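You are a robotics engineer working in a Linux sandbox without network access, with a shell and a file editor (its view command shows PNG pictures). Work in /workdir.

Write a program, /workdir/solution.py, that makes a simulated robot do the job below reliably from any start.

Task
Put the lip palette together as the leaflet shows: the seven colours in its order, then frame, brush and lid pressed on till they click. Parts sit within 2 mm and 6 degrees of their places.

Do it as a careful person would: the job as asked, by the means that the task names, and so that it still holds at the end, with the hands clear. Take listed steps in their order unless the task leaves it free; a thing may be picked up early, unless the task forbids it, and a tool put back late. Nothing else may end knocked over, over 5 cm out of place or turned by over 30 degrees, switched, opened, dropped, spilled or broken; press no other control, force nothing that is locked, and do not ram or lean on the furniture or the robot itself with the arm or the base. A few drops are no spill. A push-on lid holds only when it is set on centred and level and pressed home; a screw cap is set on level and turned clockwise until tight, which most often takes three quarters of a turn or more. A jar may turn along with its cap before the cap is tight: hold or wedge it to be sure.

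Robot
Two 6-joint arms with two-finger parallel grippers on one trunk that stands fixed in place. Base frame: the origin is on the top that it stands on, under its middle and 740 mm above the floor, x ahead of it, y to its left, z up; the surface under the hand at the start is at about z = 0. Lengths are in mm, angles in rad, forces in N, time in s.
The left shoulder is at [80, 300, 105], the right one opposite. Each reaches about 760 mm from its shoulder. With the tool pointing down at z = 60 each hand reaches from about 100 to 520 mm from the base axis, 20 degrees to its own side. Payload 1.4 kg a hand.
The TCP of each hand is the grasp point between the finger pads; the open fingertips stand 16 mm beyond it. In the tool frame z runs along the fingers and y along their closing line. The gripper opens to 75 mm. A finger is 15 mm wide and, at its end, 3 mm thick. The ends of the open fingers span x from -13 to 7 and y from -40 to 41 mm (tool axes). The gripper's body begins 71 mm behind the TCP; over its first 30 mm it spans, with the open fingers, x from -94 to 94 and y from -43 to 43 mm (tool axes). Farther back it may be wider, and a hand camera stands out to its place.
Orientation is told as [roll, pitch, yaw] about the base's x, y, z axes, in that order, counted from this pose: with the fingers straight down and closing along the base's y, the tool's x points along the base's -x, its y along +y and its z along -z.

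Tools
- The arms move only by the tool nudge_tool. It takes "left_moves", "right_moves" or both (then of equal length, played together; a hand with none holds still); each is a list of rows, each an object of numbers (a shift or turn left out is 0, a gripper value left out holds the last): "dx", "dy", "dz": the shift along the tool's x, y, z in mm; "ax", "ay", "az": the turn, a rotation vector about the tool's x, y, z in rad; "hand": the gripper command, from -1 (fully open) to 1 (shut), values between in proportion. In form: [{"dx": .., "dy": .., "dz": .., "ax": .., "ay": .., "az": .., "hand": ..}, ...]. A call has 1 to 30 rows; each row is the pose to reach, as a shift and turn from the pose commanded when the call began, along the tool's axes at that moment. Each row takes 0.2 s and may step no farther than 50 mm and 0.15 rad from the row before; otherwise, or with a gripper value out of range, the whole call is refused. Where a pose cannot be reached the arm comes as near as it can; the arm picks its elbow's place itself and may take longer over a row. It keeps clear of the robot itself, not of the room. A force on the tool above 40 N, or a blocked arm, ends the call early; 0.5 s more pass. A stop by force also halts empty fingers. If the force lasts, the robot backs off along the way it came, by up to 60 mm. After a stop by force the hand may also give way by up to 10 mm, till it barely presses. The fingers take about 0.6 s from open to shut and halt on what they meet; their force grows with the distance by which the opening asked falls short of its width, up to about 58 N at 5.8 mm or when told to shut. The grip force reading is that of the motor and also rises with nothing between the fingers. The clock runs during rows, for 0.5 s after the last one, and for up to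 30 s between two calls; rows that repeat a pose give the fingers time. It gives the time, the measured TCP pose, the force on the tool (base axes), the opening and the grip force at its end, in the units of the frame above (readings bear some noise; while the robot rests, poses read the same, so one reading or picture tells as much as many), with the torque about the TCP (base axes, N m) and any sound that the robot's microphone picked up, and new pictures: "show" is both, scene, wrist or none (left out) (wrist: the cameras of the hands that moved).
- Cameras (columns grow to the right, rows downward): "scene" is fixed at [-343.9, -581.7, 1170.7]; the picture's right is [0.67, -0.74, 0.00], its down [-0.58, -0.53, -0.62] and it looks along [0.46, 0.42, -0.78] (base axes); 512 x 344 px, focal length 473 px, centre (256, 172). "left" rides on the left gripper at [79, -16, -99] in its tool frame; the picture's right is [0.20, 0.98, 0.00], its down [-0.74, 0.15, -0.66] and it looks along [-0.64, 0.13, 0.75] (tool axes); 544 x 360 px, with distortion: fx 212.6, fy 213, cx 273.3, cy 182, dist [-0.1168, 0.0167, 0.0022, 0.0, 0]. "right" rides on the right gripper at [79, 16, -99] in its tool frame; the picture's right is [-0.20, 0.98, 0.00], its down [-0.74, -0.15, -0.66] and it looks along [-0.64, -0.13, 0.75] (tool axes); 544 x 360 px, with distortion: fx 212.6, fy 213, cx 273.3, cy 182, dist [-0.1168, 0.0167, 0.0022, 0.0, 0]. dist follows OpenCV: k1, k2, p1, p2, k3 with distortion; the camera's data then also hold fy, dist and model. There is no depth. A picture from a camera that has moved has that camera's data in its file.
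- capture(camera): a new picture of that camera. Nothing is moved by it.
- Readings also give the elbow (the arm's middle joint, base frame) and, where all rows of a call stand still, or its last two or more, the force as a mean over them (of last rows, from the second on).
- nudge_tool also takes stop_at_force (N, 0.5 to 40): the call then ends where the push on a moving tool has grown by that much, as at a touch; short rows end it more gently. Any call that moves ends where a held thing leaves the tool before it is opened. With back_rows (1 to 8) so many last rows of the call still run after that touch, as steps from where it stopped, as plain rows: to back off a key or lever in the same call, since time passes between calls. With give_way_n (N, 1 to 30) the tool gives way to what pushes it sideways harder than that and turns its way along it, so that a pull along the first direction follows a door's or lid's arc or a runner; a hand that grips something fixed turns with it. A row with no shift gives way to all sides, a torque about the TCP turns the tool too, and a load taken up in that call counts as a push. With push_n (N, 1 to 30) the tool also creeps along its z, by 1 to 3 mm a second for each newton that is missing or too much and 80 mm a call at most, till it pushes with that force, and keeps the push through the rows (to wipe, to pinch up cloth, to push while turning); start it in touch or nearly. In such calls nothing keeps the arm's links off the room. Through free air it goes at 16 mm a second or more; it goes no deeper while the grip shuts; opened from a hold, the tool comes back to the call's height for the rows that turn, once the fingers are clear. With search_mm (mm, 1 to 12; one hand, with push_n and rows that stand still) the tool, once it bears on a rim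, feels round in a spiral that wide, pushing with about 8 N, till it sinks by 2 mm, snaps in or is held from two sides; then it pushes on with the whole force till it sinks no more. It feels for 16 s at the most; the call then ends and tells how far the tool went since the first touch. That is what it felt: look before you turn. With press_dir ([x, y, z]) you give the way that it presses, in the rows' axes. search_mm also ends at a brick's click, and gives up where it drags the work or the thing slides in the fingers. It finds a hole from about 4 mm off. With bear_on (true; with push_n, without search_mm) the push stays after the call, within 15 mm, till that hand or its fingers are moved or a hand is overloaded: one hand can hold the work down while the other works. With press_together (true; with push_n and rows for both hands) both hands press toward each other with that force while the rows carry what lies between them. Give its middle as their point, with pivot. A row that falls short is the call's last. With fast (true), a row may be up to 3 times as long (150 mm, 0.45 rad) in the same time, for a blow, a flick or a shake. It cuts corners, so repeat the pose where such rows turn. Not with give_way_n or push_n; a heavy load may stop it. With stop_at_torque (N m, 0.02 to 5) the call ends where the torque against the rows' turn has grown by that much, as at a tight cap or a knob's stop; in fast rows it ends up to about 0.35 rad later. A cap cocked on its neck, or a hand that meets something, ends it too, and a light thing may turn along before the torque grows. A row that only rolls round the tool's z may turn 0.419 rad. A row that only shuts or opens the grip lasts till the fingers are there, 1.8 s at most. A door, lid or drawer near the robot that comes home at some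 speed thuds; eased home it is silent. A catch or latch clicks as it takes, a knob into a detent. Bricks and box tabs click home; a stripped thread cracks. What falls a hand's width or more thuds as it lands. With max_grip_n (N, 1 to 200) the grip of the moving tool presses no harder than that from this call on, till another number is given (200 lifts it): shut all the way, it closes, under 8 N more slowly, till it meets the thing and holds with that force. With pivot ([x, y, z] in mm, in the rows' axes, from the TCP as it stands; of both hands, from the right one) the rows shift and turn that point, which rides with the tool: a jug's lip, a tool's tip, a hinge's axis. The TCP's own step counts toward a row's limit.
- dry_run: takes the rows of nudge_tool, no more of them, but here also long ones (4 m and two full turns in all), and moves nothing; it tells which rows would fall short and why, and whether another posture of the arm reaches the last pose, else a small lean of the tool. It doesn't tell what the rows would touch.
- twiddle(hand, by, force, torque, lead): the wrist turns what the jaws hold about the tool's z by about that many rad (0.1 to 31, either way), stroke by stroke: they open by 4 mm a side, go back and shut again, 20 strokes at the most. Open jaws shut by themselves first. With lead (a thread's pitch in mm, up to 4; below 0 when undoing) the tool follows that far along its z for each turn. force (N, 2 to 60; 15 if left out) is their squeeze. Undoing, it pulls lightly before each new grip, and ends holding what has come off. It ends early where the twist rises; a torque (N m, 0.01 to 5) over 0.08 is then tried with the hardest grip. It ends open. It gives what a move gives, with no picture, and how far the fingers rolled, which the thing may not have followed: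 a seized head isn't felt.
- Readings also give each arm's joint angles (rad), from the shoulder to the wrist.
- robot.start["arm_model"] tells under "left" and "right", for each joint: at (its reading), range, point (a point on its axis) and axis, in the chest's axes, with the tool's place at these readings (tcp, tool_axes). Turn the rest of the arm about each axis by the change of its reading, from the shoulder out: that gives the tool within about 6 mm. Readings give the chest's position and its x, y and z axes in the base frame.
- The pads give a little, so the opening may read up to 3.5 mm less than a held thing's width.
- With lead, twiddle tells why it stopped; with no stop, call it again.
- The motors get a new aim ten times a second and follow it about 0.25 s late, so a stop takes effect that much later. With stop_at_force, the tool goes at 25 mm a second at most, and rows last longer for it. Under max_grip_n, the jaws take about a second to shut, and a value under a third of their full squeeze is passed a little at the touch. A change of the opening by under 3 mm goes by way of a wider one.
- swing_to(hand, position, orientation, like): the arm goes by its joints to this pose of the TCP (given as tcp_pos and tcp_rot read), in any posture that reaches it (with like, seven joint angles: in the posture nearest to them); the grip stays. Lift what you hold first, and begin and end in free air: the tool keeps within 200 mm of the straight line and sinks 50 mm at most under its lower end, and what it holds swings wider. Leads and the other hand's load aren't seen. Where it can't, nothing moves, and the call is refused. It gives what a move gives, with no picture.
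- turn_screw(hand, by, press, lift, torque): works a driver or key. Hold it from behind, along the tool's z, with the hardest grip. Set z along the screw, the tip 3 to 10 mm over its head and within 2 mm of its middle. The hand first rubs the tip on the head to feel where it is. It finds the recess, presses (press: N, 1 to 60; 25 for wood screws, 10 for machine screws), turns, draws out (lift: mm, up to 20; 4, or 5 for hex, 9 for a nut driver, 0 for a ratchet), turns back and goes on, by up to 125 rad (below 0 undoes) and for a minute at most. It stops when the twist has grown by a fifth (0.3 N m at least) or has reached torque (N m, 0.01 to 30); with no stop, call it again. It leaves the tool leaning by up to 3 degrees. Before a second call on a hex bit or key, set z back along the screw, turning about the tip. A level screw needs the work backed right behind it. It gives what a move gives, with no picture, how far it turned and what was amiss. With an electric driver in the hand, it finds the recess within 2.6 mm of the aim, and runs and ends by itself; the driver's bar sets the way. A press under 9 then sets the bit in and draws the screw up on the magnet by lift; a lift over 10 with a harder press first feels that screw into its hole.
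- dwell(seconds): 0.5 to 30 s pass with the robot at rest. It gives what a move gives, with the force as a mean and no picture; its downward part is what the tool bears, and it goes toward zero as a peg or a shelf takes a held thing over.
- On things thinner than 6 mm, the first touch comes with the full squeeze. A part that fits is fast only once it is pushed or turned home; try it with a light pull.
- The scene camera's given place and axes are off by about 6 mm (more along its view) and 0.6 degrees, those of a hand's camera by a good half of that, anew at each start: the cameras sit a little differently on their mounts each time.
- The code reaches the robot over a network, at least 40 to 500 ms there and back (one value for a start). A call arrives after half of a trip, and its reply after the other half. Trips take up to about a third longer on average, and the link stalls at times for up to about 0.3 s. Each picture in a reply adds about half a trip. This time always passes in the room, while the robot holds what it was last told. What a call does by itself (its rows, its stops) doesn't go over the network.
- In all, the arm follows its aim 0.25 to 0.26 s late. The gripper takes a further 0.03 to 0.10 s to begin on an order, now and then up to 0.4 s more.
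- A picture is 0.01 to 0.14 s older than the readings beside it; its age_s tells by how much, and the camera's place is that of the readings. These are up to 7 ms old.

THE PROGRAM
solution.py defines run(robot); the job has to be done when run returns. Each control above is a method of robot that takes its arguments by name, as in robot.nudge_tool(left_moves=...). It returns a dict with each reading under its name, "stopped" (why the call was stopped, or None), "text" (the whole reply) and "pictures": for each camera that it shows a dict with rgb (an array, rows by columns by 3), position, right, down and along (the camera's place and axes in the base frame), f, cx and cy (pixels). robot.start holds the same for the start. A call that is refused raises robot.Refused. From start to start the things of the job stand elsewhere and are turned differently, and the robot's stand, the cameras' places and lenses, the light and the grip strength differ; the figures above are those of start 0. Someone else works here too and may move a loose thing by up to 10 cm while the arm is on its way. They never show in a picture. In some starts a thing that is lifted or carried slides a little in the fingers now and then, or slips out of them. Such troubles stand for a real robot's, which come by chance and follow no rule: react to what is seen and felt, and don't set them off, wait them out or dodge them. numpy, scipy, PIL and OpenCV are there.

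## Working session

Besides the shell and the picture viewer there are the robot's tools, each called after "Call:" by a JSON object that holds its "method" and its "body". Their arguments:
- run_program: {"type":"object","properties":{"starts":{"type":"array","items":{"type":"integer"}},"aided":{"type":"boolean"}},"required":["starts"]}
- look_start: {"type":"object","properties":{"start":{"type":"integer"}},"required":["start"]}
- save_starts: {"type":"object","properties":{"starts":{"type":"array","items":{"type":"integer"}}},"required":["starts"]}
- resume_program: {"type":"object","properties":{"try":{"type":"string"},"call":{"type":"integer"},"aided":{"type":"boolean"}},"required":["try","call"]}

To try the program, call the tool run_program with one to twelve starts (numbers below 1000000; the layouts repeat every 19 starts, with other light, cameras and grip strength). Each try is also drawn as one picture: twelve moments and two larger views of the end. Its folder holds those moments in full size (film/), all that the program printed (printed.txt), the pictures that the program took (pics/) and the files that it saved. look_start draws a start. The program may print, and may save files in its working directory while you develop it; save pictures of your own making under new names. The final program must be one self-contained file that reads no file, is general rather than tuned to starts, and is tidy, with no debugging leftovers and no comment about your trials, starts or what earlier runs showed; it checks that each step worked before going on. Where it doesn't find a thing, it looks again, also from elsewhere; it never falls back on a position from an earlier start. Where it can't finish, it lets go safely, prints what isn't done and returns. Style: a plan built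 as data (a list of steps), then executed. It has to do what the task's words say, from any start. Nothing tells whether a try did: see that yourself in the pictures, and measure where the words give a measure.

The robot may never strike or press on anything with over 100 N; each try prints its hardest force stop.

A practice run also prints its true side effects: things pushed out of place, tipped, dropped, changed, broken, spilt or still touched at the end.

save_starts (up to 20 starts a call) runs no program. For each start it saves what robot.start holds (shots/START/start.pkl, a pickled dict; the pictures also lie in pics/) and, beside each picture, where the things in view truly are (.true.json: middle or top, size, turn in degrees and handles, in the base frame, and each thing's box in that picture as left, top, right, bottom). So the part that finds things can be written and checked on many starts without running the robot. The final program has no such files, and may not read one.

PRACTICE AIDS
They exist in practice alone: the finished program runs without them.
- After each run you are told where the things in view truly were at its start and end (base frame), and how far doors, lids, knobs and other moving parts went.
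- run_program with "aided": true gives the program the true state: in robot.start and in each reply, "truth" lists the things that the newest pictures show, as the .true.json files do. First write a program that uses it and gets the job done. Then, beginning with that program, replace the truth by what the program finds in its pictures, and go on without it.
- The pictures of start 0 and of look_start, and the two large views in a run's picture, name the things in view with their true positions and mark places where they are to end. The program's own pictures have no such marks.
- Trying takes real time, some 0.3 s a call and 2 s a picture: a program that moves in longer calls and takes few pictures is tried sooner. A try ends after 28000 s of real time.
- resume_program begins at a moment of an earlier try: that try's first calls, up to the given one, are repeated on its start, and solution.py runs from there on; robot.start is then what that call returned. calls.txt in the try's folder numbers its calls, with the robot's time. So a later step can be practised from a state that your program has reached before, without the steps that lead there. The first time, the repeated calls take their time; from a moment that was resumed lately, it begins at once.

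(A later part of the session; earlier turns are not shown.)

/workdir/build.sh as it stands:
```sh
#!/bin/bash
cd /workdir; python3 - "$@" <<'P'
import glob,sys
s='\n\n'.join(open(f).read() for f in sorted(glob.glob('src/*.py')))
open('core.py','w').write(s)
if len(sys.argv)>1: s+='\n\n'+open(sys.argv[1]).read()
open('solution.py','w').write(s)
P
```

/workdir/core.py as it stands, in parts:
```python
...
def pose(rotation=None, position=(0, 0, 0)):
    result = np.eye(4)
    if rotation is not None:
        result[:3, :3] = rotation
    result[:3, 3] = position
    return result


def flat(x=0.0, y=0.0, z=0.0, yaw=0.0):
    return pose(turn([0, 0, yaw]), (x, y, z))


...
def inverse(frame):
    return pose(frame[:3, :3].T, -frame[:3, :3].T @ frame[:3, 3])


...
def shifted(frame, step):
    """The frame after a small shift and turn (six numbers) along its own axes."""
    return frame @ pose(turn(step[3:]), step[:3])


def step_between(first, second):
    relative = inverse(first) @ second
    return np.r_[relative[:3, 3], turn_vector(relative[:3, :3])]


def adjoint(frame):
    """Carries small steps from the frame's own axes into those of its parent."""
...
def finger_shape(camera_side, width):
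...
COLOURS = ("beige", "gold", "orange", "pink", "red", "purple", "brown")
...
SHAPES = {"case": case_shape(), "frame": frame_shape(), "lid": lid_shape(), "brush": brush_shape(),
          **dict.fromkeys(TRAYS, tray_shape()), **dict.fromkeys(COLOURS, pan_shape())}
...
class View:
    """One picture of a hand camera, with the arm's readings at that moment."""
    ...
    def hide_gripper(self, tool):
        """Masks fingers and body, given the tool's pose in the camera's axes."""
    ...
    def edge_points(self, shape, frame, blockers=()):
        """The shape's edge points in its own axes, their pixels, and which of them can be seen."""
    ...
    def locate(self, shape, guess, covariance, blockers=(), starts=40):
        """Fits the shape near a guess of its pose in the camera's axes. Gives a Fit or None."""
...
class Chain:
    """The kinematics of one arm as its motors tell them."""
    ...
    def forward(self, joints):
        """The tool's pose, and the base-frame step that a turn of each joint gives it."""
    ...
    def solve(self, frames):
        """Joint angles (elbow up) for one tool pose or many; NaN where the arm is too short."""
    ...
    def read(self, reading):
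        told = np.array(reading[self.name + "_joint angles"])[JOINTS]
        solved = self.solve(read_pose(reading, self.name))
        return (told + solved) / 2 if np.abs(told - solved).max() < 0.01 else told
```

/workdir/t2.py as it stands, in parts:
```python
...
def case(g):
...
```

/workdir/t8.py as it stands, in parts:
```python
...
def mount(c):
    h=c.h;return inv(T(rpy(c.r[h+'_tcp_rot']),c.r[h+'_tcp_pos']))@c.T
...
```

```bash
cd /workdir && cat src/00_head.py src/10_shapes.py
```

```text
"""Puts the lip palette together: seven colour pans, then frame, brush and lid.

The arms' readings are off by millimetres and degrees, so everything is measured with the hand
cameras: edge models of the parts are fitted to the pictures, and one Kalman filter keeps the
parts' poses together with the errors of both arms. Lengths are in mm, angles in rad.
"""
from collections import namedtuple
from itertools import product

import cv2
import numpy as np
from scipy.optimize import linear_sum_assignment
from scipy.spatial.transform import Rotation


# ---------------------------------------------------------------- geometry

TOOL_DOWN = np.diag([-1.0, 1.0, -1.0])


def turn(vector):
    return cv2.Rodrigues(np.asarray(vector, float))[0]


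def turn_vector(matrix):
    return Rotation.from_matrix(matrix).as_rotvec()


def pose(rotation=None, position=(0, 0, 0)):
    result = np.eye(4)
    if rotation is not None:
        result[:3, :3] = rotation
    result[:3, 3] = position
    return result


def flat(x=0.0, y=0.0, z=0.0, yaw=0.0):
    return pose(turn([0, 0, yaw]), (x, y, z))


def tool_pose(x, y, z, yaw=0.0, pitch=0.0):
    return flat(x, y, z, yaw) @ pose(turn([0, pitch, 0]) @ TOOL_DOWN)


def inverse(frame):
    return pose(frame[:3, :3].T, -frame[:3, :3].T @ frame[:3, 3])


def apply(frame, points):
    return np.asarray(points, float) @ frame[:3, :3].T + frame[:3, 3]


def shifted(frame, step):
    """The frame after a small shift and turn (six numbers) along its own axes."""
    return frame @ pose(turn(step[3:]), step[:3])


def step_between(first, second):
    relative = inverse(first) @ second
    return np.r_[relative[:3, 3], turn_vector(relative[:3, :3])]


def adjoint(frame):
    """Carries small steps from the frame's own axes into those of its parent."""
    rotation, (x, y, z) = frame[:3, :3], frame[:3, 3]
    result = np.zeros((6, 6))
    result[:3, :3] = result[3:, 3:] = rotation
    result[:3, 3:] = np.array([[0, -z, y], [z, 0, -x], [-y, x, 0]]) @ rotation
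    return result


def yaw_of(frame):
    return np.arctan2(frame[1, 0], frame[0, 0])


def tilt_of(frame):
    return np.arccos(np.clip(frame[2, 2], -1, 1))


def wrap(angle, period=2 * np.pi):
    return (angle + period / 2) % period - period / 2


def unit(vectors):
    return vectors / np.maximum(np.linalg.norm(vectors, axis=-1, keepdims=True), 1e-9)


def box_distance(points, low, high):
    """Distance of points from a box; below zero inside it."""
    beyond = np.maximum(np.asarray(low) - points, points - np.asarray(high))
    return np.linalg.norm(np.maximum(beyond, 0), axis=-1) + np.minimum(beyond.max(-1), 0)
# ---------------------------------------------------------------- edge models

# What changes across an edge, going outward, in the channels (light, red, blue) of a View.
ANY, LIGHTER, DARKER, LESS_RED = (0, 0, 0), (1, 0, 0), (-1, 0, 0), (0, -1, 0)
ALWAYS = (0, 0, 0)
WELL_PITCH, WELL_Y = 27.0, 6.0
TRAY_FLOOR = 5.0


class Shape:
    """A thing as points on its edges, with boxes for its bulk. Its z is 0 at its foot."""

    def __init__(self, half, height, contrast=0.12, span=1.5, noise=(0.25, 0.004)):
        self.half, self.height = np.array(half, float), height
        self.contrast, self.span, self.noise = contrast, span, noise
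        self.solids, self.opaque, self.rows = [], True, []

    def line(self, start, end, outward, count, change, facing=ALWAYS, also=ALWAYS, radius=0):
        """Adds an edge. It is seen where the eye is on the plus side of facing and of also."""
        start, end = np.array(start, float), np.array(end, float)
        for share in (np.arange(count) + 0.7) / (count + 0.4):
            self.rows.append(np.r_[start + share * (end - start), unit(end - start), outward,
                                   change, facing, also, radius])

    def rectangle(self, xs, ys, z, counts, change, side=0):
        """Adds a level rectangle; side 1 keeps the sides toward the eye, -1 those away from it."""
        for sign, x, y in zip((-1, 1), xs, ys):
            along_x, along_y = np.array([0, sign, 0]), np.array([sign, 0, 0])
            self.line((xs[0], y, z), (xs[1], y, z), along_x, counts[0], change, side * along_x)
            self.line((x, ys[0], z), (x, ys[1], z), along_y, counts[1], change, side * along_y)

    def outline(self, half, low, high, counts, change, corners=0):
        """Adds the outline of an upright block."""
        xs, ys = (-half[0], half[0]), (-half[1], half[1])
        self.rectangle(xs, ys, low, counts, change, 1)
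        self.rectangle(xs, ys, high, counts, change, -1)
        for x, y, side in product((-1, 1), (-1, 1), (-1, 1)) if corners else ():
            corner = (x * half[0], y * half[1])
            self.line((*corner, low), (*corner, high), (x, y, 0), corners, change,
                      (side * x, 0, 0), (0, -side * y, 0))

    def block(self, half, low, high):
        self.solids.append((np.r_[-half[0], -half[1], low], np.r_[half[0], half[1], high]))

    def finish(self):
        rows = np.array(self.rows)
        self.points, self.along, self.outward, self.change, self.facing, self.also = (
            rows[:, i:i + 3] for i in range(0, 18, 3))
        self.radius = rows[:, 18]
        return self


def well_x(index):
    return (index - 3) * WELL_PITCH


def case_shape():
    shape = Shape((102, 29), 9)
    shape.outline((102, 29), 2, 4.1, (20, 6), LIGHTER)
    shape.rectangle((-97.8, 97.8), (-25, 25), 9, (20, 6), DARKER)
    shape.rectangle((-92, 92), (-22, -14), 9, (24, 3), LESS_RED)
    for x in map(well_x, range(7)):
        shape.rectangle((x - 12.7, x + 12.7), (-10.85, 22.35), 9.5, (3, 4), LIGHTER, 1)
        shape.rectangle((x - 12.7, x + 12.7), (-10.85, 22.35), 8.5, (3, 4), LIGHTER, -1)
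    shape.block((97.5, 24.8), 0, 8)
    return shape.finish()


def pan_shape(g=None):
    g = g or dict(z0=0, z1=9, ux=9.5, uy=13.5, z2=14)
    shape = Shape((11, 15), 14, noise=(0.25, 0.02))
    shape.outline((11, 15), g['z0'], g['z1'], (5, 6), ANY, 2)
    shape.rectangle((-11, 11), (-15, 15), g['z1'], (3, 3), ANY, 1)
    shape.rectangle((-g['ux'], g['ux']), (-g['uy'], g['uy']), g['z2'], (5, 6), ANY)
    shape.block((10.9, 14.9), 0.1, g['z1'] - 0.1)
    shape.block((g['ux'] - 0.1, g['uy'] - 0.1), g['z1'] - 0.1, g['z2'] - 0.1)
    return shape.finish()


def frame_shape():
    shape = Shape((102, 29), 20, noise=(0.3, 0.008))
    shape.outline((102, 29), 0, 9.2, (20, 6), ANY)
    shape.rectangle((-102, 102), (-29, 29), 9.2, (10, 3), ANY, 1)
    shape.rectangle((-98.7, 98.7), (-26.5, 26.5), 13.2, (12, 4), ANY)
    for x in map(well_x, range(7)):
        shape.rectangle((x - 10.3, x + 10.3), (-8.8, 20.9), 13.2, (3, 4), ANY, 1)
        shape.rectangle((x - 10.4, x + 10.4), (-8, 21.5), 9.2, (3, 4), ANY, -1)
    shape.block((98.6, 26.4), 0.1, 8.7)
    return shape.finish()


def lid_shape():
    shape = Shape((102, 29), 17, contrast=0.03, span=4, noise=(0.5, 0.01))
    shape.outline((102, 29), 0, 17, (24, 8), LESS_RED, 2)
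    shape.block((101.5, 28.5), 0.1, 16.9)
    shape.opaque = False
    return shape.finish()


def brush_shape(g=None):
    g = g or dict(r=4, end=51, rf=2.7, ferrule=66, tip=75)
    shape = Shape((75, 4), 4, noise=(0.3, 0.004))
    for side in (-1, 1):
        shape.line((-42, 0, 0), (42, 0, 0), (0, side, 0), 14, LIGHTER, radius=side * g['r'])
        for end in (-1, 1):
            shape.line((end * 52, 0, 0), (end * 72, 0, 0), (0, side, 0), 5, ANY, radius=side * g['rf'])
        for x, change in ((g['end'], LIGHTER), (g['tip'], ANY)):
            shape.line((side * x, -0.5, 0), (side * x, 0.5, 0), (side, 0, 0), 3, change)
    shape.block((75, 4), -4, 4)
    shape.opaque = False
    return shape.finish()


def tray_shape():
    shape = Shape((120, 120), 9, contrast=0.1, span=3, noise=(0.8, 0.004))
    shape.outline((120, 120), 1, 8.5, (16, 16), LESS_RED)
    return shape.finish()


# Corners of the finger on the camera's side and of the other: tool x, out from the pad, tool z.
FINGER_CORNERS = np.array([
    [[6.2, 2.8, 15.4], [6.2, 7.6, -12.1], [6.1, 25.3, -54.1], [6.1, 25.3, -60.0],
     [1.4, -0.4, 21.4], [-56.8, 2.4, -44.1]],
    [[6.8, 2.0, 14.9], [6.9, 6.7, -12.5], [6.5, 22.5, -49.2], [4.6, 24.5, -65.8],
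     [1.8, -1.2, 19.8], [-50.6, 2.0, -35.0]]])


def finger_corners(camera_side, width):
    return [np.c_[corners[:, 0], side * (corners[:, 1] + width / 2), corners[:, 2]]
            for corners, side in zip(FINGER_CORNERS, (camera_side, -camera_side))]


def finger_shape(camera_side, width):
    shape = Shape((0, 0), 0, noise=(0.15, 0.002))
    for corners, side in zip(finger_corners(camera_side, width), (camera_side, -camera_side)):
        tip, knee, shoulder, top, inner_tip, root = corners
        for start, end, count in ((tip, knee, 7), (knee, shoulder, 12), (shoulder, top, 2)):
            shape.line(start, end, (0, side, 0), count, LIGHTER)
        start, end = (inner_tip + share * (root - inner_tip) for share in (0.1, 0.8))
        shape.line(start, end, (0, -side, 0), 12, LIGHTER)
    return shape.finish()


COLOURS = ("beige", "gold", "orange", "pink", "red", "purple", "brown")
TRAYS = ("first tray", "second tray")
SHAPES = {"case": case_shape(), "frame": frame_shape(), "lid": lid_shape(), "brush": brush_shape(),
          **dict.fromkeys(TRAYS, tray_shape()), **dict.fromkeys(COLOURS, pan_shape())}
```

```bash
cd /workdir && cat src/20_view.py src/30_arm.py
```

```text
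# ---------------------------------------------------------------- pictures

Edges = namedtuple("Edges", "slopes offsets strengths")
Fit = namedtuple("Fit", "pose step covariance quality count merit")


def sample(image, pixels):
    grid = pixels.reshape(-1, pixels.shape[-2], 2).astype(np.float32)
    values = cv2.remap(image, grid, None, cv2.INTER_LINEAR, borderMode=cv2.BORDER_REPLICATE)
    return values.reshape(pixels.shape[:-1] + image.shape[2:])


def behind(points, eye, low, high):
    """Which points the box hides from the eye."""
    rays = eye - points + 1e-9
    first, second = (low - points) / rays, (high - points) / rays
    leaves = np.minimum(np.maximum(first, second).min(-1), 1)
    return leaves > np.maximum(np.minimum(first, second).max(-1), 0) + 1e-3


class View:
    """One picture of a hand camera, with the arm's readings at that moment."""

    def __init__(self, picture, arm, joints, width):
        self.arm, self.joints, self.width = arm, joints, width
        self.focal = np.array([picture["f"], picture.get("fy", picture["f"])])
        self.centre = np.array([picture["cx"], picture["cy"]])
        self.distortion = np.array(picture.get("dist", np.zeros(5)))
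        rgb = np.asarray(picture["rgb"], np.float32)
        self.size = np.array(rgb.shape[1::-1])
        self.rgb = rgb
        rgb = rgb * (115 / max(np.percentile(rgb.mean(2), 65), 20))
        logs = np.log(cv2.GaussianBlur(rgb, (0, 0), 0.6) + 12)
        self.channels = np.dstack([np.sqrt(rgb.mean(2)) / 4, 3 * (logs[..., 0] - logs[..., 1]),
                                   1.5 * (logs[..., 2] - logs[..., 1])]).astype(np.float32)
        self.hidden = np.zeros(rgb.shape[:2], np.float32)

    def project(self, points):
        depth = np.maximum(points[..., 2], 1e-3)
        x, y = np.clip(points[..., 0] / depth, -9, 9), np.clip(points[..., 1] / depth, -9, 9)
        k1, k2, p1, p2, k3 = self.distortion
        square = x * x + y * y
        gain = 1 + square * (k1 + square * (k2 + square * k3))
        return self.centre + self.focal * np.stack(
            [x * gain + 2 * p1 * x * y + p2 * (square + 2 * x * x),
             y * gain + p1 * (square + 2 * y * y) + 2 * p2 * x * y], -1)

    def shows(self, pixels):
        inside = ((pixels > 3) & (pixels < self.size - 4)).all(-1)
        return inside & (sample(self.hidden, np.clip(pixels, 0, 4000)) < 0.1)

    def hide_gripper(self, tool):
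        """Masks fingers and body, given the tool's pose in the camera's axes."""
        self.hidden[:] = 0
        side, half = self.arm.camera_side, self.width / 2
        solids = [np.r_[corners[[0, 1, 2, 3, 5]], corners[[0]] - (7, np.sign(corners[0, 1]) * 2.5, -0.5)]
                  for corners in finger_corners(side, self.width)]
        solids = [np.r_[solid, solid[[3, 4]] - (0, 0, 25)] for solid in solids]
        solids.append(np.array(list(product((-60, 8), (-half - 26, half + 26), (-72, -95)))))
        solids.append(np.array(list(product((-60, 8), (-side * (half + 24), side * (45 - half)),
                                            (-64, -95)))))
        for corners in solids:
            for part in (corners[[0, 1, 4, 5]], corners[[1, 2, 3, 4, 6, 7]]) if corners[0, 2] > 0 else (corners,):
                ends = apply(tool, part)
                outline = np.concatenate([np.linspace(a, b, 6) for a, b in product(ends, ends)])
                hull = cv2.convexHull(self.project(outline).round().astype(np.int32))
                cv2.fillConvexPoly(self.hidden, hull, 1.0)
        self.hidden[int(self.size[1] * 0.84):, 90:-90] = 1
        self.hidden = cv2.dilate(self.hidden, np.ones((5, 5)))

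    def edge_points(self, shape, frame, blockers=()):
        """The shape's edge points in its own axes, their pixels, and which of them can be seen."""
        eye = inverse(frame)[:3, 3]
        rays = eye - shape.points
        points = shape.points + shape.radius[:, None] * unit(np.cross(rays, shape.along))
        pixels = self.project(apply(frame, points))
        seen = ((rays * shape.facing).sum(1) >= 0) & ((rays * shape.also).sum(1) >= 0)
        seen &= self.shows(pixels)
        for low, high in shape.solids if shape.opaque else ():
            seen &= ~behind(points, eye, low, high)
        for place, low, high in blockers:
            back = inverse(place)
            seen &= ~behind(apply(back @ frame, points), back[:3, 3], low, high)
        return points, pixels, seen

    def edges(self, shape, frame, reach, blockers):
        """Seeks edges across each of the shape's edge points, up to reach pixels away."""
        points, pixels, seen = self.edge_points(shape, frame, blockers)
        if seen.sum() < 8:
            return None
        points, pixels, change = points[seen], pixels[seen], shape.change[seen]
        rates = np.stack([(self.project(apply(frame, points + 0.05 * axis)) - pixels) / 0.05
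                          for axis in np.eye(3)], -1)
        along = unit(np.einsum("nij,nj->ni", rates, shape.along[seen]))
        across = along[:, ::-1] * (-1, 1)
        outward = np.where(shape.radius[seen, None] != 0, points - shape.points[seen], shape.outward[seen])
        across *= np.sign(np.einsum("ni,nij,nj->n", across, rates, outward))[:, None]
        slopes = np.einsum("ni,nij->nj", across, rates)
        steps = np.arange(-reach - 1, reach + 1.01, 0.5)
        line = pixels[:, None] + across[:, None] * steps[:, None]
        spread = np.arange(-shape.span, shape.span + 0.1)
        profile = sum(sample(self.channels, line + along[:, None] * k) for k in spread) / len(spread)
        rise = profile[:, 2:] - profile[:, :-2]
        response = np.where(change.any(1)[:, None], (rise * change[:, None]).sum(2),
                            np.linalg.norm(rise, axis=2))
        before, here, after = response[:, :-2], response[:, 1:-1], response[:, 2:]
        offsets = steps[2:-2] + 0.25 * (before - after) / np.minimum(before + after - 2 * here, -1e-6)
        peaks = np.where((here >= before) & (here > after) & self.shows(line[:, 2:-2]), here, 0).clip(0)
        best = np.argsort(-peaks, 1)[:, :int(2 + reach / 3)]
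        peaks, offsets = (np.take_along_axis(values, best, 1) for values in (peaks, offsets))
        strengths = peaks ** 2 / (peaks ** 2 + shape.contrast ** 2 + (0.25 * peaks[:, :1]) ** 2)
        return Edges(np.c_[slopes, np.cross(points, slopes)], np.where(peaks > 0, offsets, 0), strengths)

    def locate(self, shape, guess, covariance, blockers=(), starts=40):
        """Fits the shape near a guess of its pose in the camera's axes. Gives a Fit or None."""
        first = self.edges(shape, guess, 2, blockers)
        if first is None:
            return None
        prior = np.linalg.inv(covariance)
        spread = np.sqrt(np.einsum("ni,ij,nj->n", first.slopes, covariance, first.slopes))
        spread = np.percentile(spread, 80)
        found = self.edges(shape, guess, int(np.clip(2.5 * spread + 2, 3, 26)), blockers)
        random = np.random.default_rng(0).standard_normal((starts * 12, 6))
        steps = np.r_[np.zeros((1, 6)), 1.2 * random @ np.linalg.cholesky(covariance).T]
        blur = np.clip(spread / 3, 1, 3)
        steps = steps[np.argsort(-settle(found, steps, prior, 0, blur)[1])[:starts]]
        for width in np.geomspace(blur, 0.7, 6):
            steps, merits = settle(found, steps, prior, 0, width, True)
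        chosen = []
        for step in steps[np.argsort(-merits)]:
            if len(chosen) < 3 and all(np.std(found.slopes @ (step - other)) > 1 for other in chosen):
                chosen.append(step)
        fits = [self.polish(shape, guess, step, prior, blockers) for step in chosen]
        return max(filter(None, fits), key=lambda fit: fit.merit, default=None)

    def polish(self, shape, guess, step, prior, blockers):
        frame = shifted(guess, step)
        for reach, widths in ((5, (1.6, 1.2, 1.0)), (3, (0.9, 0.7, 0.6)), (2, (0.6, 0.5))):
            found = self.edges(shape, frame, reach, blockers)
            if found is None:
                return None
            mean, steps = step_between(frame, guess), np.zeros((1, 6))
            for width in widths:
                steps, _ = settle(found, steps, prior, mean, width, True)
            frame = shifted(frame, steps[0])
        misses = found.offsets - (found.slopes @ steps[0])[:, None]
        likely = found.strengths * np.exp(-misses ** 2 / (2 * 0.7 ** 2))
        weights = likely / (likely.sum(1, keepdims=True) + 0.15)
        information = found.slopes.T @ (found.slopes * weights.sum(1)[:, None])
        covariance = np.linalg.inv(information + np.diag([1e-4] * 3 + [1.0] * 3))
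        rest = covariance @ found.slopes.T @ (weights * misses).sum(1)
        covariance = covariance + np.diag(np.repeat(shape.noise, 3) ** 2)
        away = step_between(guess, frame)
        hits = likely.max(1)
        return Fit(frame, rest, covariance, hits.mean(), len(hits),
                   (hits - 0.3).sum() - 0.25 * min(away @ prior @ away, 40))


def settle(edges, steps, prior, mean, width, improve=False):
    """Rates pose steps by the edges near them; if asked, first draws each toward those edges."""
    misses = edges.offsets - (steps @ edges.slopes.T)[..., None]
    likely = edges.strengths * np.exp(-misses ** 2 / (2 * width ** 2))
    away = steps - mean
    merits = likely.max(2).sum(1) - 0.25 * np.einsum("hi,ij,hj->h", away, prior, away)
    if improve:
        weights = likely / (likely.sum(2, keepdims=True) + 0.15) / max(width, 1) ** 2
        normal = (edges.slopes.T * weights.sum(2)[:, None]) @ edges.slopes + prior
        pull = (weights * misses).sum(2) @ edges.slopes - away @ prior
        steps = steps + np.linalg.solve(normal, pull[..., None])[..., 0]
    return steps, merits
# ---------------------------------------------------------------- arms

JOINTS = [0, 1, 3, 4, 5, 6]


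def read_pose(reading, name):
    rotation = Rotation.from_euler("xyz", reading[name + "_tcp_rot"]).as_matrix() @ TOOL_DOWN
    return pose(rotation, reading[name + "_tcp_pos"])


class Chain:
    """The kinematics of one arm as its motors tell them."""

    def __init__(self, start, name):
        model = start["arm_model"][name]
        chest = pose(np.array(start["chest axes"]).T, start["chest position"])
        self.name, self.side = name, 1 if name == "left" else -1
        self.axes = unit(np.array(model["axis"])[JOINTS] @ chest[:3, :3].T)
        self.points = apply(chest, np.array(model["point"])[JOINTS])
        self.at, self.limits = np.array(model["at"])[JOINTS], np.array(model["range"])[JOINTS]
        axes = Rotation.from_matrix(np.array(model["tool_axes"]).T).as_matrix()
        self.tool = chest @ pose(axes, model["tcp"])
        picture = start["pictures"][name]
        axes = Rotation.from_matrix(np.array([picture[k] for k in ("right", "down", "along")]).T)
        self.mount = inverse(read_pose(start, name)) @ pose(axes.as_matrix(), picture["position"])
        self.camera_side = int(np.sign(self.mount[1, 3]))
        wrist = self.points[5] + self.axes[5] * (self.axes[5] @ (self.points[4] - self.points[5]))
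        self.wrist = apply(inverse(self.tool), wrist)
        links = np.diff(np.r_[self.points[1:4], [wrist]], axis=0)
        radial = np.cross(self.axes[1], (0, 0, 1))
        self.links = links[:, 2] + 1j * (links @ radial)
        self.links *= np.exp(-1j * np.cumsum(self.at[1:4]))
        self.shoulder = self.points[1, 2] + 1j * ((self.points[1] - self.points[0]) @ radial)
        self.zero = np.zeros(6)
        self.zero = self.at - self.solve(self.tool)

    def forward(self, joints):
        """The tool's pose, and the base-frame step that a turn of each joint gives it."""
        frame, twists = np.eye(4), []
        for axis, point, angle in zip(self.axes, self.points, joints - self.at):
            now = frame[:3, :3] @ axis
            twists.append(np.r_[np.cross(apply(frame, point), now), now])
            rotation = turn(axis * angle)
            frame = frame @ pose(rotation, point - rotation @ point)
        return frame @ self.tool, np.array(twists).T

    def solve(self, frames):
        """Joint angles (elbow up) for one tool pose or many; NaN where the arm is too short."""
        x_axis, z_axis = frames[..., :3, 0], frames[..., :3, 2]
        wrist = frames[..., :3, :3] @ self.wrist + frames[..., :3, 3]
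        away = wrist[..., :2] - self.points[0, :2]
        bearing = np.arctan2(away[..., 1], away[..., 0])
        normal = np.stack([-np.sin(bearing), np.cos(bearing), 0 * bearing], -1)
        swivel = unit(np.cross(z_axis, normal))
        pitch = np.pi + np.arctan2(-swivel[..., 2], (swivel[..., :2] * unit(away)).sum(-1))
        span = (wrist[..., 2] + 1j * np.linalg.norm(away, axis=-1) - self.shoulder
                - self.links[2] * np.exp(1j * pitch))
        upper, fore = np.abs(self.links[:2])
        cosine = (np.abs(span) ** 2 - upper ** 2 - fore ** 2) / (2 * upper * fore)
        bend = np.arccos(np.where(np.abs(cosine) < 1, cosine, np.nan))
        shoulder = np.angle(span) - np.angle(upper + fore * np.exp(1j * bend)) - np.angle(self.links[0])
        elbow = bend - np.angle(self.links[1] / self.links[0])
        roll = np.arctan2((np.cross(swivel, -x_axis) * z_axis).sum(-1), -(swivel * x_axis).sum(-1))
        tilt = np.arccos(np.clip(-self.side * (z_axis * normal).sum(-1), -1, 1))
        return self.zero + np.stack([-self.side * bearing, shoulder, elbow, pitch - shoulder - elbow,
                                     tilt, -self.side * roll], -1)

    def slack(self, joints):
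        """How far the joints are from the nearest end of their ranges; -1 where out of reach."""
        room = np.minimum(joints - self.limits[:, 0], self.limits[:, 1] - joints)
        return np.nan_to_num(room.min(-1), nan=-1.0)

    def read(self, reading):
        told = np.array(reading[self.name + "_joint angles"])[JOINTS]
        solved = self.solve(read_pose(reading, self.name))
        return (told + solved) / 2 if np.abs(told - solved).max() < 0.01 else told
```

```bash
cd /workdir && cat dev0.py survey_prog.py vis0.py mont.py t7.py && python3 -c "
import pickle
t=pickle.load(open('tmp/truth.pkl','rb'))
print(t.keys())
k=list(t)[0]
for n,v in t[k].items(): print(n,v)
L=pickle.load(open('runs/007_start0/log.pkl','rb'))
print(len(L)); print(L[1].keys()); print(L[0].keys())
print({k:v for k,v in L[1]['pictures']['right'].items() if k!='rgb'})
print(L[1]['text'][:1500])
"
```

```text
import numpy as np, pickle, time
from scipy.spatial.transform import Rotation as Rot
np.set_printoptions(precision=3,suppress=True,linewidth=200)
R0=np.diag([-1.,1,-1])
def rpy(r): return Rot.from_euler('xyz',r).as_matrix()@R0
def rv(w): return Rot.from_rotvec(w).as_matrix()
def lg(R): return Rot.from_matrix(R).as_rotvec()
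def T(R=np.eye(3),p=(0,0,0)):
    M=np.eye(4);M[:3,:3]=R;M[:3,3]=p;return M
def inv(M): return T(M[:3,:3].T,-M[:3,:3].T@M[:3,3])
def P(x,y,z,yaw=0,pitch=0,roll=0): return T(rpy([roll,pitch,yaw]),(x,y,z))
J=[0,1,3,4,5,6]
class Kin:
    def __init__(s,start,h):
        m=start['arm_model'][h]; c=np.array(start['chest position'])
        s.ax=np.array(m['axis'])[J]; s.ax/=np.linalg.norm(s.ax,axis=1)[:,None]
        s.pt=np.array(m['point'])[J]+c; s.at=np.array(m['at'])[J]; s.rng=np.array(m['range'])[J]
        s.T0=T(Rot.from_matrix(np.array(m['tool_axes']).T).as_matrix(),np.array(m['tcp'])+c)
    def fk(s,q,jac=False):
        M=np.eye(4);A=[];Pt=[]
        for a,p,d in zip(s.ax,s.pt,q-s.at):
            A.append(M[:3,:3]@a);Pt.append(M[:3,:3]@p+M[:3,3])
            R=rv(a*d);M=M@T(R,p-R@p)
        M=M@s.T0
        if not jac: return M
        A=np.array(A);return M,np.vstack([np.cross(A,M[:3,3]-np.array(Pt)).T,A.T])
    def ik(s,M,q):
        q=np.array(q,float)
        for _ in range(30):
            F,Jc=s.fk(q,True);e=np.r_[M[:3,3]-F[:3,3],lg(M[:3,:3]@F[:3,:3].T)]
            if np.abs(e[:3]).max()<1e-3 and np.abs(e[3:]).max()<1e-5: return q
            d=np.linalg.solve(Jc,e);q=q+d/max(1,np.abs(d).max()/0.4)
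        return None
def mix(A,B,t): return T(A[:3,:3]@rv(lg(A[:3,:3].T@B[:3,:3])*t),A[:3,3]*(1-t)+B[:3,3]*t)
class Dev:
    def __init__(s,robot):
        s.r=robot; s.last=robot.start; s.log=[robot.start]
        st=robot.start if 'arm_model' in robot.start else pickle.load(open('/workdir/shots/0/start.pkl','rb'))
        s.kin={h:Kin(st,h) for h in('left','right')}
        s.cmd={h:s.pose(h) for h in s.kin}
    def pose(s,h): return T(rpy(s.last[h+'_tcp_rot']),s.last[h+'_tcp_pos'])
    def q(s,h): return np.array(s.last[h+'_joint angles'])[J]
    def call(s,name,**k):
        r=getattr(s.r,name)(**k)
        if name!='dry_run':
            s.last={**s.last,**r}; s.log.append(dict(r,call=(name,k),cmd=dict(s.cmd)))
        return r
    def rows(s,h,poses,hand=None,**k):
        C=inv(s.cmd[h]);rows=[]
        for M in poses:
            D=C@M;rows.append(dict(zip(('dx','dy','dz','ax','ay','az'),map(float,np.r_[D[:3,3],lg(D[:3,:3])]))))
            if hand is not None: rows[-1]['hand']=hand
        s.cmd[h]=poses[-1]
        r=s.call('nudge_tool',**{h+'_moves':rows},**k)
        M=s.pose(h);qc=s.kin[h].ik(s.cmd[h],s.q(h))
        print(len(s.log)-1,h,np.round(s.cmd[h][:3,3],1),'err',np.round(M[:3,3]-s.cmd[h][:3,3],1),np.round(lg(M[:3,:3]@s.cmd[h][:3,:3].T)*1e3),'dq',None if qc is None else np.round((s.q(h)-qc)*1e3),r[h+'_wrist_force'],r[h+'_width'],r['stopped'],r['time'],[l for l in r['text'].split('\n') if not l.startswith(('left_','right_','time','chest')) and 'joints allow' not in l])
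        return r
    def go(s,h,M,step=35,**k):
        A=s.cmd[h];n=int(max(1,np.ceil(np.linalg.norm(M[:3,3]-A[:3,3])/step),np.ceil(np.linalg.norm(lg(A[:3,:3].T@M[:3,:3]))/0.13)))
        return s.rows(h,[mix(A,M,(i+1)/n) for i in range(n)],**k)
    def swing(s,h,M):
        s.cmd[h]=M
        r=s.call('swing_to',hand=h,position=M[:3,3].tolist(),orientation=Rot.from_matrix(M[:3,:3]@R0).as_euler('xyz').tolist())
        print('swing',r[h+'_tcp_pos'],r[h+'_tcp_rot'],r['time'])
    def save(s,n='log.pkl'): pickle.dump(s.log,open(n,'wb'))
exec(open('/workdir/dev0.py').read())
import io,contextlib
def run(robot):
  with contextlib.redirect_stdout(io.StringIO()) as f:
    d=Dev(robot)
    def jgo(h,M,**kw):
        k=d.kin[h];qa=k.ik(d.cmd[h],d.q(h));s=1 if h=='left' else -1
        W=M@[-44,0,-166,1];th=np.arctan2(W[1]-300*s,W[0]-60);yaw=np.arctan2(-M[1,0],-M[0,0])
        qb=k.ik(M,[-s*th,.3,1.5,1.3,1.57,s*(yaw-th)])
        n=int(np.ceil(np.abs(qb-qa).max()/0.07));ps=[k.fk(qa+(qb-qa)*(i+1)/n) for i in range(n)]
        while len(ps)>30: d.rows(h,ps[:30]);ps=ps[30:]
        d.rows(h,ps,**kw)
    for h,s in(('right',-1),('left',1)):
        for x,y,z,yaw,pitch in((330,280,140,0,0),(330,90,130,-.2,-.25),(260,-10,130,-1.4,0),(260,150,140,-1.57,0),(260,330,140,-1.4,0),(260,470,140,1.4,0),(210,600,140,1.57,0)):
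            jgo(h,P(x,y*s,z,yaw*s,pitch),show='wrist')
        if abs(robot.start['pictures']['scene']['position'][0]+343.9)<1:
            for hand in (-.6,-.2,.2,.8,1): d.rows(h,[d.cmd[h]]*5,hand=hand,show='wrist')
    d.log.append(dict(robot.capture(camera='scene'),call=('capture',{})))
    d.save()
  open('out.txt','w').write(f.getvalue())
import numpy as np,cv2,pickle
from dev0 import *
class Cam:
    def __init__(s,p):
        s.rgb=p['rgb'];s.f=np.array([p['f'],p.get('fy',p['f'])]);s.c=np.array([p['cx'],p['cy']]);s.k=np.array(p.get('dist',np.zeros(5)))
        s.T=T(Rot.from_matrix(np.array([p['right'],p['down'],p['along']]).T).as_matrix(),p['position'])
    def pix(s,X):
        x=X[...,0]/X[...,2];y=X[...,1]/X[...,2];r=x*x+y*y;k1,k2,p1,p2,k3=s.k
        g=1+r*(k1+r*(k2+r*k3))
        return np.stack([x*g+2*p1*x*y+p2*(r+2*x*x),y*g+p1*(r+2*y*y)+2*p2*x*y],-1)*s.f+s.c
    def proj(s,X,M=None):
        M=inv(s.T) if M is None else M
        return s.pix(np.asarray(X,float)@M[:3,:3].T+M[:3,3])
    def rect(s,M,xr,yr,z,res=4):
        xs=np.arange(xr[0],xr[1],1/res);ys=np.arange(yr[1],yr[0],-1/res)
        X,Y=np.meshgrid(xs,ys);uv=s.proj(np.stack([X,Y,X*0+z],-1),M).astype(np.float32)
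        return cv2.remap(s.rgb,uv[...,0],uv[...,1],cv2.INTER_CUBIC)
def obj(x,y,z,deg): return T(rv([0,0,np.radians(deg)]),(x,y,z))
def pics(run):
    L=pickle.load(open(run+'/log.pkl','rb'));out={}
    for i,r in enumerate(L):
        for h,p in r.get('pictures',{}).items():
            if i and h!='scene': c=Cam(p);c.h=h;c.r=r;out[i]=c
    return L,out
def save(n,im): cv2.imwrite(n,im[...,::-1])
import sys
from PIL import Image, ImageDraw
# usage: mont.py out cols scale rot(0/1) files...
out,cols,sc,rot=sys.argv[1],int(sys.argv[2]),float(sys.argv[3]),int(sys.argv[4])
ims=[]
for f in sys.argv[5:]:
    box=None
    if '@' in f: f,b=f.split('@'); box=tuple(map(int,b.split(',')))
    im=Image.open(f).convert('RGB')
    if box: im=im.crop(box)
    if rot: im=im.rotate(180)
    im=im.resize((int(im.width*sc),int(im.height*sc)),Image.BICUBIC)
    ImageDraw.Draw(im).text((3,3),f.split('/')[-1],fill=(255,255,0)); ims.append(im)
w=max(i.width for i in ims);h=max(i.height for i in ims)
M=Image.new('RGB',(w*cols,h*((len(ims)+cols-1)//cols)))
for k,i in enumerate(ims): M.paste(i,(k%cols*w,k//cols*h))
M.save(out)
from t6 import *
gf,Fs=pickle.load(open('tmp/Fs.pkl','rb'))
h='right';K=Kin(L[0],h)
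obs=[]
for S,m,k in((Ms,case(g),0),(Fs,frame(gf),1)):
    for i,M in S.items():
        c=C[i]
        if c.h!=h or (i,k) in((10,0),(21,1)): continue
        ok,n,qq,off=measure(c,M,m,1.5);f=lambda x:((c.proj(m.X[ok],pert(M,x))-qq[ok])*n[ok]).sum(1)
        Jm=np.array([(f(np.eye(6)[a]*1e-4)-f(np.zeros(6)))/1e-4 for a in range(6)]).T
        cov=np.linalg.inv(Jm.T@Jm/(1.0 if k==0 else 2.)**2)+np.diag([.5**2]*3+[.003**2]*3)
        Tr=T(rpy(c.r[h+'_tcp_rot']),c.r[h+'_tcp_pos'])
        obs.append((i,k,M,np.linalg.cholesky(np.linalg.inv(cov)).T,K.ik(Tr,np.array(c.r[h+'_joint angles'])[J]),inv(Tr)@c.T))
Mt=obs[0][5]
def fk2(q,E):
    M=np.eye(4)
    for a,p,d,e in zip(K.ax,K.pt,q-K.at,E):
        R=rv(e[3:]);M=M@T(R,p-R@p+e[:3]);R=rv(a*d);M=M@T(R,p-R@p)
    return M@K.T0
def run(use):
    sg=np.r_[[.3,.3,1,.3]*2,[.05]*6,2,2,4,.005,.005,.005,[.03 if 'lin' in use else 1e-7]*6,([5]*3 if 'bpos' in use else [1e-5]*3),([.03]*3 if 'btilt' in use else [1e-7]*3),
      np.tile(np.r_[[2 if 'lpos' in use else 1e-5]*3,[.03 if 'ltilt' in use else 1e-7]*3],5),[.03 if 'grip' in use else 1e-7]*3,[.02 if 'harm' in use else 1e-7]*12]
    def res(z,pr=True):
        x=z*sg;Os=[obj(209+x[0],-54+x[1],2+x[2],-76+x[3]),obj(275+x[4],-318+x[5],5+x[6],-96+x[7])];out=[]
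        for i,k,M,Wt,q,_ in obs:
            qq=q+x[8:14]+x[20:26]*(q-K.at)+x[65:71]*np.sin(2*q)+x[71:77]*np.cos(2*q)
            D=inv(M)@inv(fk2(qq,x[26:62].reshape(6,6))@T(rv(x[62:65]))@pert(Mt,x[14:20]))@Os[k]
            out+=list(Wt@np.r_[D[:3,3],lg(D[:3,:3])])
        return np.r_[out,z] if pr else np.array(out)
    act=sg>1e-4
    def full(y): z=np.zeros(len(sg));z[act]=y;return z
    s=least_squares(lambda y:res(full(y)),np.zeros(act.sum()),max_nfev=6);x=full(s.x)*sg
    print(use,'chi2',round((res(full(s.x),False)**2).sum()),'prior',round((s.x**2).sum()),'n',len(obs)*6,'dq',np.degrees(x[8:14]).round(1),'mount',x[14:17].round(1),'extra',x[20:][act[20:]][:12])
for u in ([],['lin'],['bpos'],['btilt'],['bpos','btilt'],['harm'],['ltilt'],['bpos','btilt','lin'],['bpos','btilt','grip'],['bpos','btilt','ltilt','lpos','grip']): run(u)
dict_keys(['runs/006_start4', 'runs/006_start9', 'runs/007_start0', 'runs/007_start1', 'runs/007_start12', 'runs/007_start13', 'runs/007_start16', 'runs/007_start17', 'runs/007_start3', 'runs/007_start6', 'runs/007_start7'])
palette case ([315.0, 270.0, 5.0], -90.0, [0.0, 9.0])
beige colour pan ([395.0, 492.0, 12.0], 169.0, [5.0, 19.0])
gold colour pan ([159.0, 465.0, 7.0], 146.0, [0.0, 14.0])
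orange colour pan ([189.0, 391.0, 7.0], 144.0, [0.0, 14.0])
pink colour pan ([392.0, 304.0, 7.0], 167.0, [0.0, 14.0])
red colour pan ([377.0, 377.0, 7.0], -22.0, [0.0, 14.0])
purple colour pan ([213.0, 679.0, 7.0], -54.0, [0.0, 14.0])
brown colour pan ([168.0, 334.0, 7.0], 172.0, [0.0, 14.0])
palette frame ([169.0, 152.0, 10.0], 41.0, [0.0, 20.0])
lip brush ([386.0, 13.0, 19.0], -76.0, [14.0, 24.0])
clear palette lid ([314.0, -4.0, 13.0], -76.0, [5.0, 22.0])
refill tray ([345.0, 535.0, 5.0], -90.0, [0.0, 9.0])
cover tray ([300.0, -7.0, 10.0], -76.0, [0.0, 20.0])
palette leaflet ([586.0, 336.0, 133.0], -89.0, [0.0, 265.0])
26
dict_keys(['stopped', 'text', 'time', 'left_tcp_pos', 'left_tcp_rot', 'left_wrist_force', 'left_wrist_torque', 'left_width', 'left_finger_force', 'left_joint angles', 'left_elbow', 'right_tcp_pos', 'right_tcp_rot', 'right_wrist_force', 'right_wrist_torque', 'right_width', 'right_finger_force', 'right_joint angles', 'right_elbow', "right joints allow a turn about the tool's z of", 'chest position', 'chest axes', 'truth', 'pictures', 'call', 'cmd'])
dict_keys(['stopped', 'text', 'time', 'left_tcp_pos', 'left_tcp_rot', 'left_wrist_force', 'left_wrist_torque', 'left_width', 'left_finger_force', 'left_joint angles', 'left_elbow', 'right_tcp_pos', 'right_tcp_rot', 'right_wrist_force', 'right_wrist_torque', 'right_width', 'right_finger_force', 'right_joint angles', 'right_elbow', 'chest position', 'chest axes', 'truth', 'pictures', 'arm_model'])
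{'position': array([ 252. , -265.6,  239.4]), 'right': array([0.1997, 0.9799, 0.0016]), 'down': array([ 0.7421, -0.1524,  0.6527]), 'along': array([ 0.6398, -0.1292, -0.7577]), 'f': 212.6, 'cx': 273.3, 'cy': 182.0, 'fy': 213.0, 'dist': array([-0.1168,  0.0167,  0.0022,  0.    ,  0.    ]), 'model': 'radial', 'age_s': 0.019}
time: 1.8
left_tcp_pos: [397.2, 296.9, 108.9]
left_tcp_rot: [-0.003, 0.023, 0.0]
left_wrist_force: [0.5, 0.4, -0.3]
left_wrist_torque: [-0.02, -0.03, -0.04]
left_width: 74.8
left_finger_force: 0.0
left_joint angles: [0.007, 0.449, 0.0, 1.342, 1.374, 1.567, 0.007]
left_elbow: [193.1, 297.5, 343.5]
right_tcp_pos: [330.1, -281.4, 139.4]
right_tcp_rot: [0.003, 0.005, 0.003]
right_wrist_force: [4.0, 0.2, 1.3]
right_wrist_torque: [0.03, 0.06, 0.01]
right_width: 74.7
right_finger_force: 0.1
right_joint angles: [0.058, 0.168, 0.0, 1.587, 1.391, 1.567, 0.054]
right_elbow: [123.3, -295.6, 362.9]
right joints allow a turn about the tool's z of: [2.094, -2.269]
chest position: [0.0, -0.0, 105.1]
chest axes: [[1.0, 0.0, 0.0], [0.0, 1.0, 0.0], [0.0, 0.0, 1.0]]
```

View /workdir/start0/pics/000_scene.png

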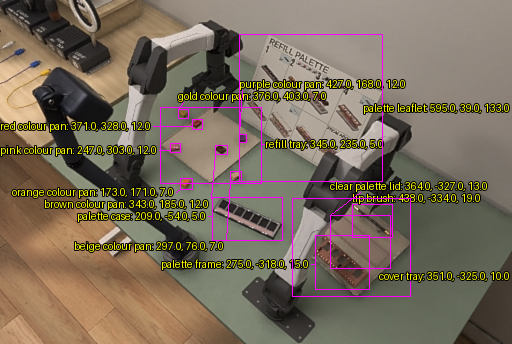

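```bash
cd /workdir && cat > src/40_world.py <<'E'
# ---------------------------------------------------------------- what is known of the world

# An arm's errors: base shift and tilt, joint offsets, joint gains, passing joint play, camera mount.
BASE, OFFSETS, GAINS, PLAY, MOUNT = (slice(i, i + 6) for i in range(0, 30, 6))
PLAY_SPREAD = np.array([0.004, 0.004, 0.004, 0.005, 0.005, 0.006])
ARM_SPREAD = np.r_[[15] * 3, [0.02] * 3, [0.045] * 6, [0.025] * 6, PLAY_SPREAD, 2, 2, 4.5, [0.004] * 3]


class Thing:
    """A part and its pose: on the table, in a hand (parent: the arm) or in the case."""

    def __init__(self, name, index):
        self.name, self.shape, self.slots = name, SHAPES[name], slice(index, index + 6)
        self.pose = self.parent = None


class World:
    """Kalman filter over the errors of both arms and the poses of all things."""

    def __init__(self, arms):
        self.slots = {arm: slice(30 * i, 30 * i + 30) for i, arm in enumerate(arms)}
        self.errors = {arm: np.zeros(30) for arm in arms}
        self.joints = {arm: arm.at for arm in arms}
        self.things = {name: Thing(name, 30 * len(arms) + 6 * i) for i, name in enumerate(SHAPES)}
        spread = np.r_[np.tile(ARM_SPREAD, len(arms)), np.zeros(6 * len(SHAPES))]
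        self.covariance, self.size = np.diag(spread ** 2), len(spread)
        for arm in arms:
            tool, rates = self.tool(arm, arm.at)
            self.update((adjoint(inverse(tool)) @ rates)[:3], np.zeros(3), np.eye(3) * 5.0 ** 2)

    def known(self):
        return [thing for thing in self.things.values() if thing.pose is not None]

    def tool(self, arm, joints):
        """The tool's true pose, and the base-frame step that each of the filter's numbers gives it."""
        errors, away = self.errors[arm], joints - arm.at
        frame, twists = arm.forward(joints + errors[OFFSETS] + errors[GAINS] * away + errors[PLAY])
        foot = pose(None, arm.points[0])
        base = shifted(foot, errors[BASE]) @ inverse(foot)
        twists = adjoint(base) @ twists
        rates = np.zeros((6, self.size))
        rates[:, self.slots[arm]] = np.c_[adjoint(base @ foot), twists, twists * away, twists,
                                          np.zeros((6, 6))]
        return base @ frame, rates

    def camera(self, arm, joints):
        tool, rates = self.tool(arm, joints)
        camera = tool @ shifted(arm.mount, self.errors[arm][MOUNT])
        rates[:, self.slots[arm]][:, MOUNT] = adjoint(camera)
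        return camera, rates

    def holder(self, parent):
        if parent is None:
            return np.eye(4), np.zeros((6, self.size))
        return self.place(parent) if isinstance(parent, Thing) else self.tool(parent, self.joints[parent])

    def place(self, thing):
        frame, rates = self.holder(thing.parent)
        rates[:, thing.slots] = adjoint(frame @ thing.pose)
        return frame @ thing.pose, rates

    def where(self, thing):
        return self.place(thing)[0]

    def update(self, rates, misses, noise):
        spread = self.covariance @ rates.T
        gain = np.linalg.solve(rates @ spread + noise, spread.T).T
        change = gain @ misses
        self.covariance = self.covariance - gain @ spread.T
        self.covariance = (self.covariance + self.covariance.T) / 2
        for arm, slots in self.slots.items():
            self.errors[arm] = self.errors[arm] + change[slots]
        for thing in self.known():
            thing.pose = shifted(thing.pose, change[thing.slots])

    def moved(self, arm, joints):
        """Lets the joints' play fade with the way that the arm has gone."""
        kept = np.exp(-np.linalg.norm(joints - self.joints[arm]) / 0.8)
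        slots = np.arange(self.size)[self.slots[arm]][PLAY]
        self.covariance[slots] *= kept
        self.covariance[:, slots] *= kept
        self.covariance[slots, slots] += (1 - kept ** 2) * PLAY_SPREAD ** 2
        self.errors[arm][PLAY] *= kept
        self.joints[arm] = joints

    def put(self, thing, frame, spread, parent=None, rates=None):
        """Sets a thing's base-frame pose anew; rates tell how that pose hangs on other numbers."""
        holder, holder_rates = self.holder(parent)
        rows = np.zeros((6, self.size)) if rates is None else adjoint(inverse(frame)) @ (rates - holder_rates)
        cross = rows @ self.covariance
        self.covariance[thing.slots], self.covariance[:, thing.slots] = cross, cross.T
        self.covariance[thing.slots, thing.slots] = cross @ rows.T + np.diag(np.square(spread))
        thing.pose, thing.parent = inverse(holder) @ frame, parent

    def hand_over(self, thing, parent, spread):
        frame, rates = self.place(thing)
        self.put(thing, frame, spread, parent, rates)

    def loosen(self, thing, spread):
        self.covariance[thing.slots, thing.slots] += np.diag(np.square(spread))

    def rest(self, thing, height, spread):
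        """Takes in that the thing lies level, with its foot at about that height."""
        frame, rates = self.place(thing)
        rates = adjoint(inverse(pose(None, frame[:3, 3]))) @ rates
        self.update(rates[2:5], np.array([height - frame[2, 3], frame[1, 2], -frame[0, 2]]),
                    np.diag([spread, 0.002, 0.002]) ** 2)

    def expect(self, view, place):
        """A place as the view's camera would have it: pose, rates in its own axes, covariance."""
        (camera, camera_rates), (frame, rates) = self.camera(view.arm, view.joints), place
        rates = adjoint(inverse(frame)) @ (rates - camera_rates)
        return inverse(camera) @ frame, rates, rates @ self.covariance @ rates.T

    def take_in(self, view, place, fit):
        guess, rates, _ = self.expect(view, place)
        self.update(rates, step_between(guess, fit.pose) + fit.step, fit.covariance)

    def blockers(self, view, but):
        back = inverse(self.camera(view.arm, view.joints)[0])
        return [(back @ self.where(thing), low, high) for thing in self.known()
                if thing is not but and thing.shape.opaque for low, high in thing.shape.solids]
E
./build.sh && cat > lab.py <<'E'
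from core import *
import pickle,time
np.set_printoptions(precision=3,suppress=True,linewidth=200)
TN={'palette case':'case','palette frame':'frame','lip brush':'brush','clear palette lid':'lid','cover tray':'first tray','refill tray':'second tray','palette leaflet':'leaflet',**{c+' colour pan':c for c in COLOURS}}
TRUTH=pickle.load(open('/workdir/tmp/truth.pkl','rb'))
def truth(run):
    o={}
    for n,(c,y,z) in TRUTH[run].items():
        n=TN[n]; zz=z[0]
        if n=='brush': zz=19
        o[n]=flat(c[0],c[1],zz,np.radians(y))
    return o
def load(run):
    L=pickle.load(open(run+'/log.pkl','rb'))
    arms={h:Chain(L[0],h) for h in('left','right')}
    V=[]
    for i,r in enumerate(L):
        for h,p in r.get('pictures',{}).items():
            if h!='scene':
                v=View(p,arms[h],arms[h].read(r),r[h+'_width']);v.i=i;V.append(v)
    return L,arms,V
def draw(v,items,sc=2,hid=False):
    im=np.clip(v.rgb,0,255).astype(np.uint8)
    if hid: im=im.copy();im[v.hidden>0,0]=160
    im=cv2.resize(im,None,fx=sc,fy=sc,interpolation=cv2.INTER_CUBIC)
    for shape,fr,col,*bl in items:
        _,px,seen=v.edge_points(shape,fr,*bl)
        for p in px[seen]: cv2.circle(im,tuple(int(a) for a in ((p+.5)*sc-.5)*16),16 if sc>2 else 12,col,-1,cv2.LINE_AA,4)
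    return im[::-1,::-1]
def save(n,im): cv2.imwrite(n,np.ascontiguousarray(im[...,::-1]))
def tile(ims,cols):
    h=max(i.shape[0] for i in ims);w=max(i.shape[1] for i in ims)
    M=np.zeros((h*((len(ims)+cols-1)//cols),w*cols,3),np.uint8)
    for k,i in enumerate(ims): M[k//cols*h:k//cols*h+i.shape[0],k%cols*w:k%cols*w+i.shape[1]]=i
    return M
E
cat > u1.py <<'E'
from lab import *
L,arms,V=load('runs/007_start0')
W=World(list(arms.values()))
ims=[]
for v in V:
    a=v.arm;W.moved(a,v.joints)
    pl=W.tool(a,v.joints);g,r,c=W.expect(v,pl)
    t=time.time();f=v.locate(finger_shape(a.camera_side,v.width),g,c+np.eye(6)*1e-8)
    W.take_in(v,pl,f)
    print(v.i,a.name,v.width,round(f.quality,2),f.count,W.errors[a][MOUNT],round(time.time()-t,3))
    if v.i in(1,9,11,13,22,24):
        g=W.expect(v,W.tool(a,v.joints))[0]
        v.hide_gripper(g); im=draw(v,[],1,True);v.hidden[:]=0
        ims.append(im)
save('tmp/a.png',tile(ims,2))
E
python3 u1.py
```

```text
0 right 74.7 0.88 66 [-0.722  1.64  -3.824 -0.    -0.001 -0.001] 0.085
0 left 74.8 0.86 66 [-0.515  1.14   4.92   0.     0.    -0.   ] 0.07
1 right 74.7 0.88 66 [-0.736  1.689 -3.851 -0.    -0.001 -0.001] 0.084
2 right 74.7 0.89 66 [-0.727  1.703 -3.881 -0.    -0.001 -0.001] 0.072
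3 right 74.7 0.87 66 [-0.717  1.71  -3.94  -0.    -0.001 -0.001] 0.072
4 right 74.7 0.9 66 [-0.733  1.716 -3.918  0.    -0.001 -0.001] 0.066
5 right 74.7 0.88 66 [-0.759  1.727 -3.918  0.    -0.001 -0.002] 0.068
6 right 74.7 0.88 66 [-0.775  1.748 -3.918  0.    -0.001 -0.002] 0.064
7 right 74.7 0.87 66 [-0.782  1.763 -3.916  0.    -0.001 -0.002] 0.058
8 right 60.0 0.86 66 [-0.797  1.756 -3.925  0.    -0.    -0.002] 0.061
9 right 44.9 0.85 66 [-0.755  1.734 -3.906  0.    -0.001 -0.001] 0.085
10 right 30.2 0.82 66 [-0.682  1.71  -3.908  0.    -0.001 -0.001] 0.075
11 right 7.8 0.62 66 [-0.763  1.729 -3.912  0.    -0.    -0.001] 0.071
12 right 0.0 0.08 66 [-0.953  1.69  -3.865  0.     0.001 -0.002] 0.056
13 left 74.8 0.87 66 [-0.563  1.162  4.926  0.     0.001 -0.   ] 0.055
14 left 74.8 0.86 66 [-0.59   1.135  4.968  0.     0.001 -0.   ] 0.069
15 left 74.8 0.75 66 [-0.624  1.151  4.954  0.001  0.001 -0.   ] 0.062
16 left 74.8 0.81 66 [-0.656  1.146  4.971  0.001  0.001 -0.   ] 0.127
17 left 74.8 0.85 66 [-0.655  1.167  4.944  0.001  0.001 -0.   ] 0.064
18 left 74.8 0.85 66 [-0.687  1.167  4.952  0.001  0.001 -0.001] 0.058
19 left 74.8 0.85 66 [-0.688  1.173  4.954  0.001  0.001 -0.001] 0.06
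20 left 60.1 0.83 66 [-0.697  1.173  4.931  0.001  0.001 -0.001] 0.063
21 left 45.1 0.83 66 [-0.787  1.147  4.95   0.001  0.002 -0.001] 0.063
22 left 30.0 0.83 66 [-0.894  1.122  4.98   0.001  0.003 -0.001] 0.07
23 left 7.9 0.67 66 [-0.904  1.127  4.974  0.001  0.003 -0.001] 0.081
24 left 0.0 0.04 66 [-0.686  1.1    4.999  0.001  0.001 -0.001] 0.077
```

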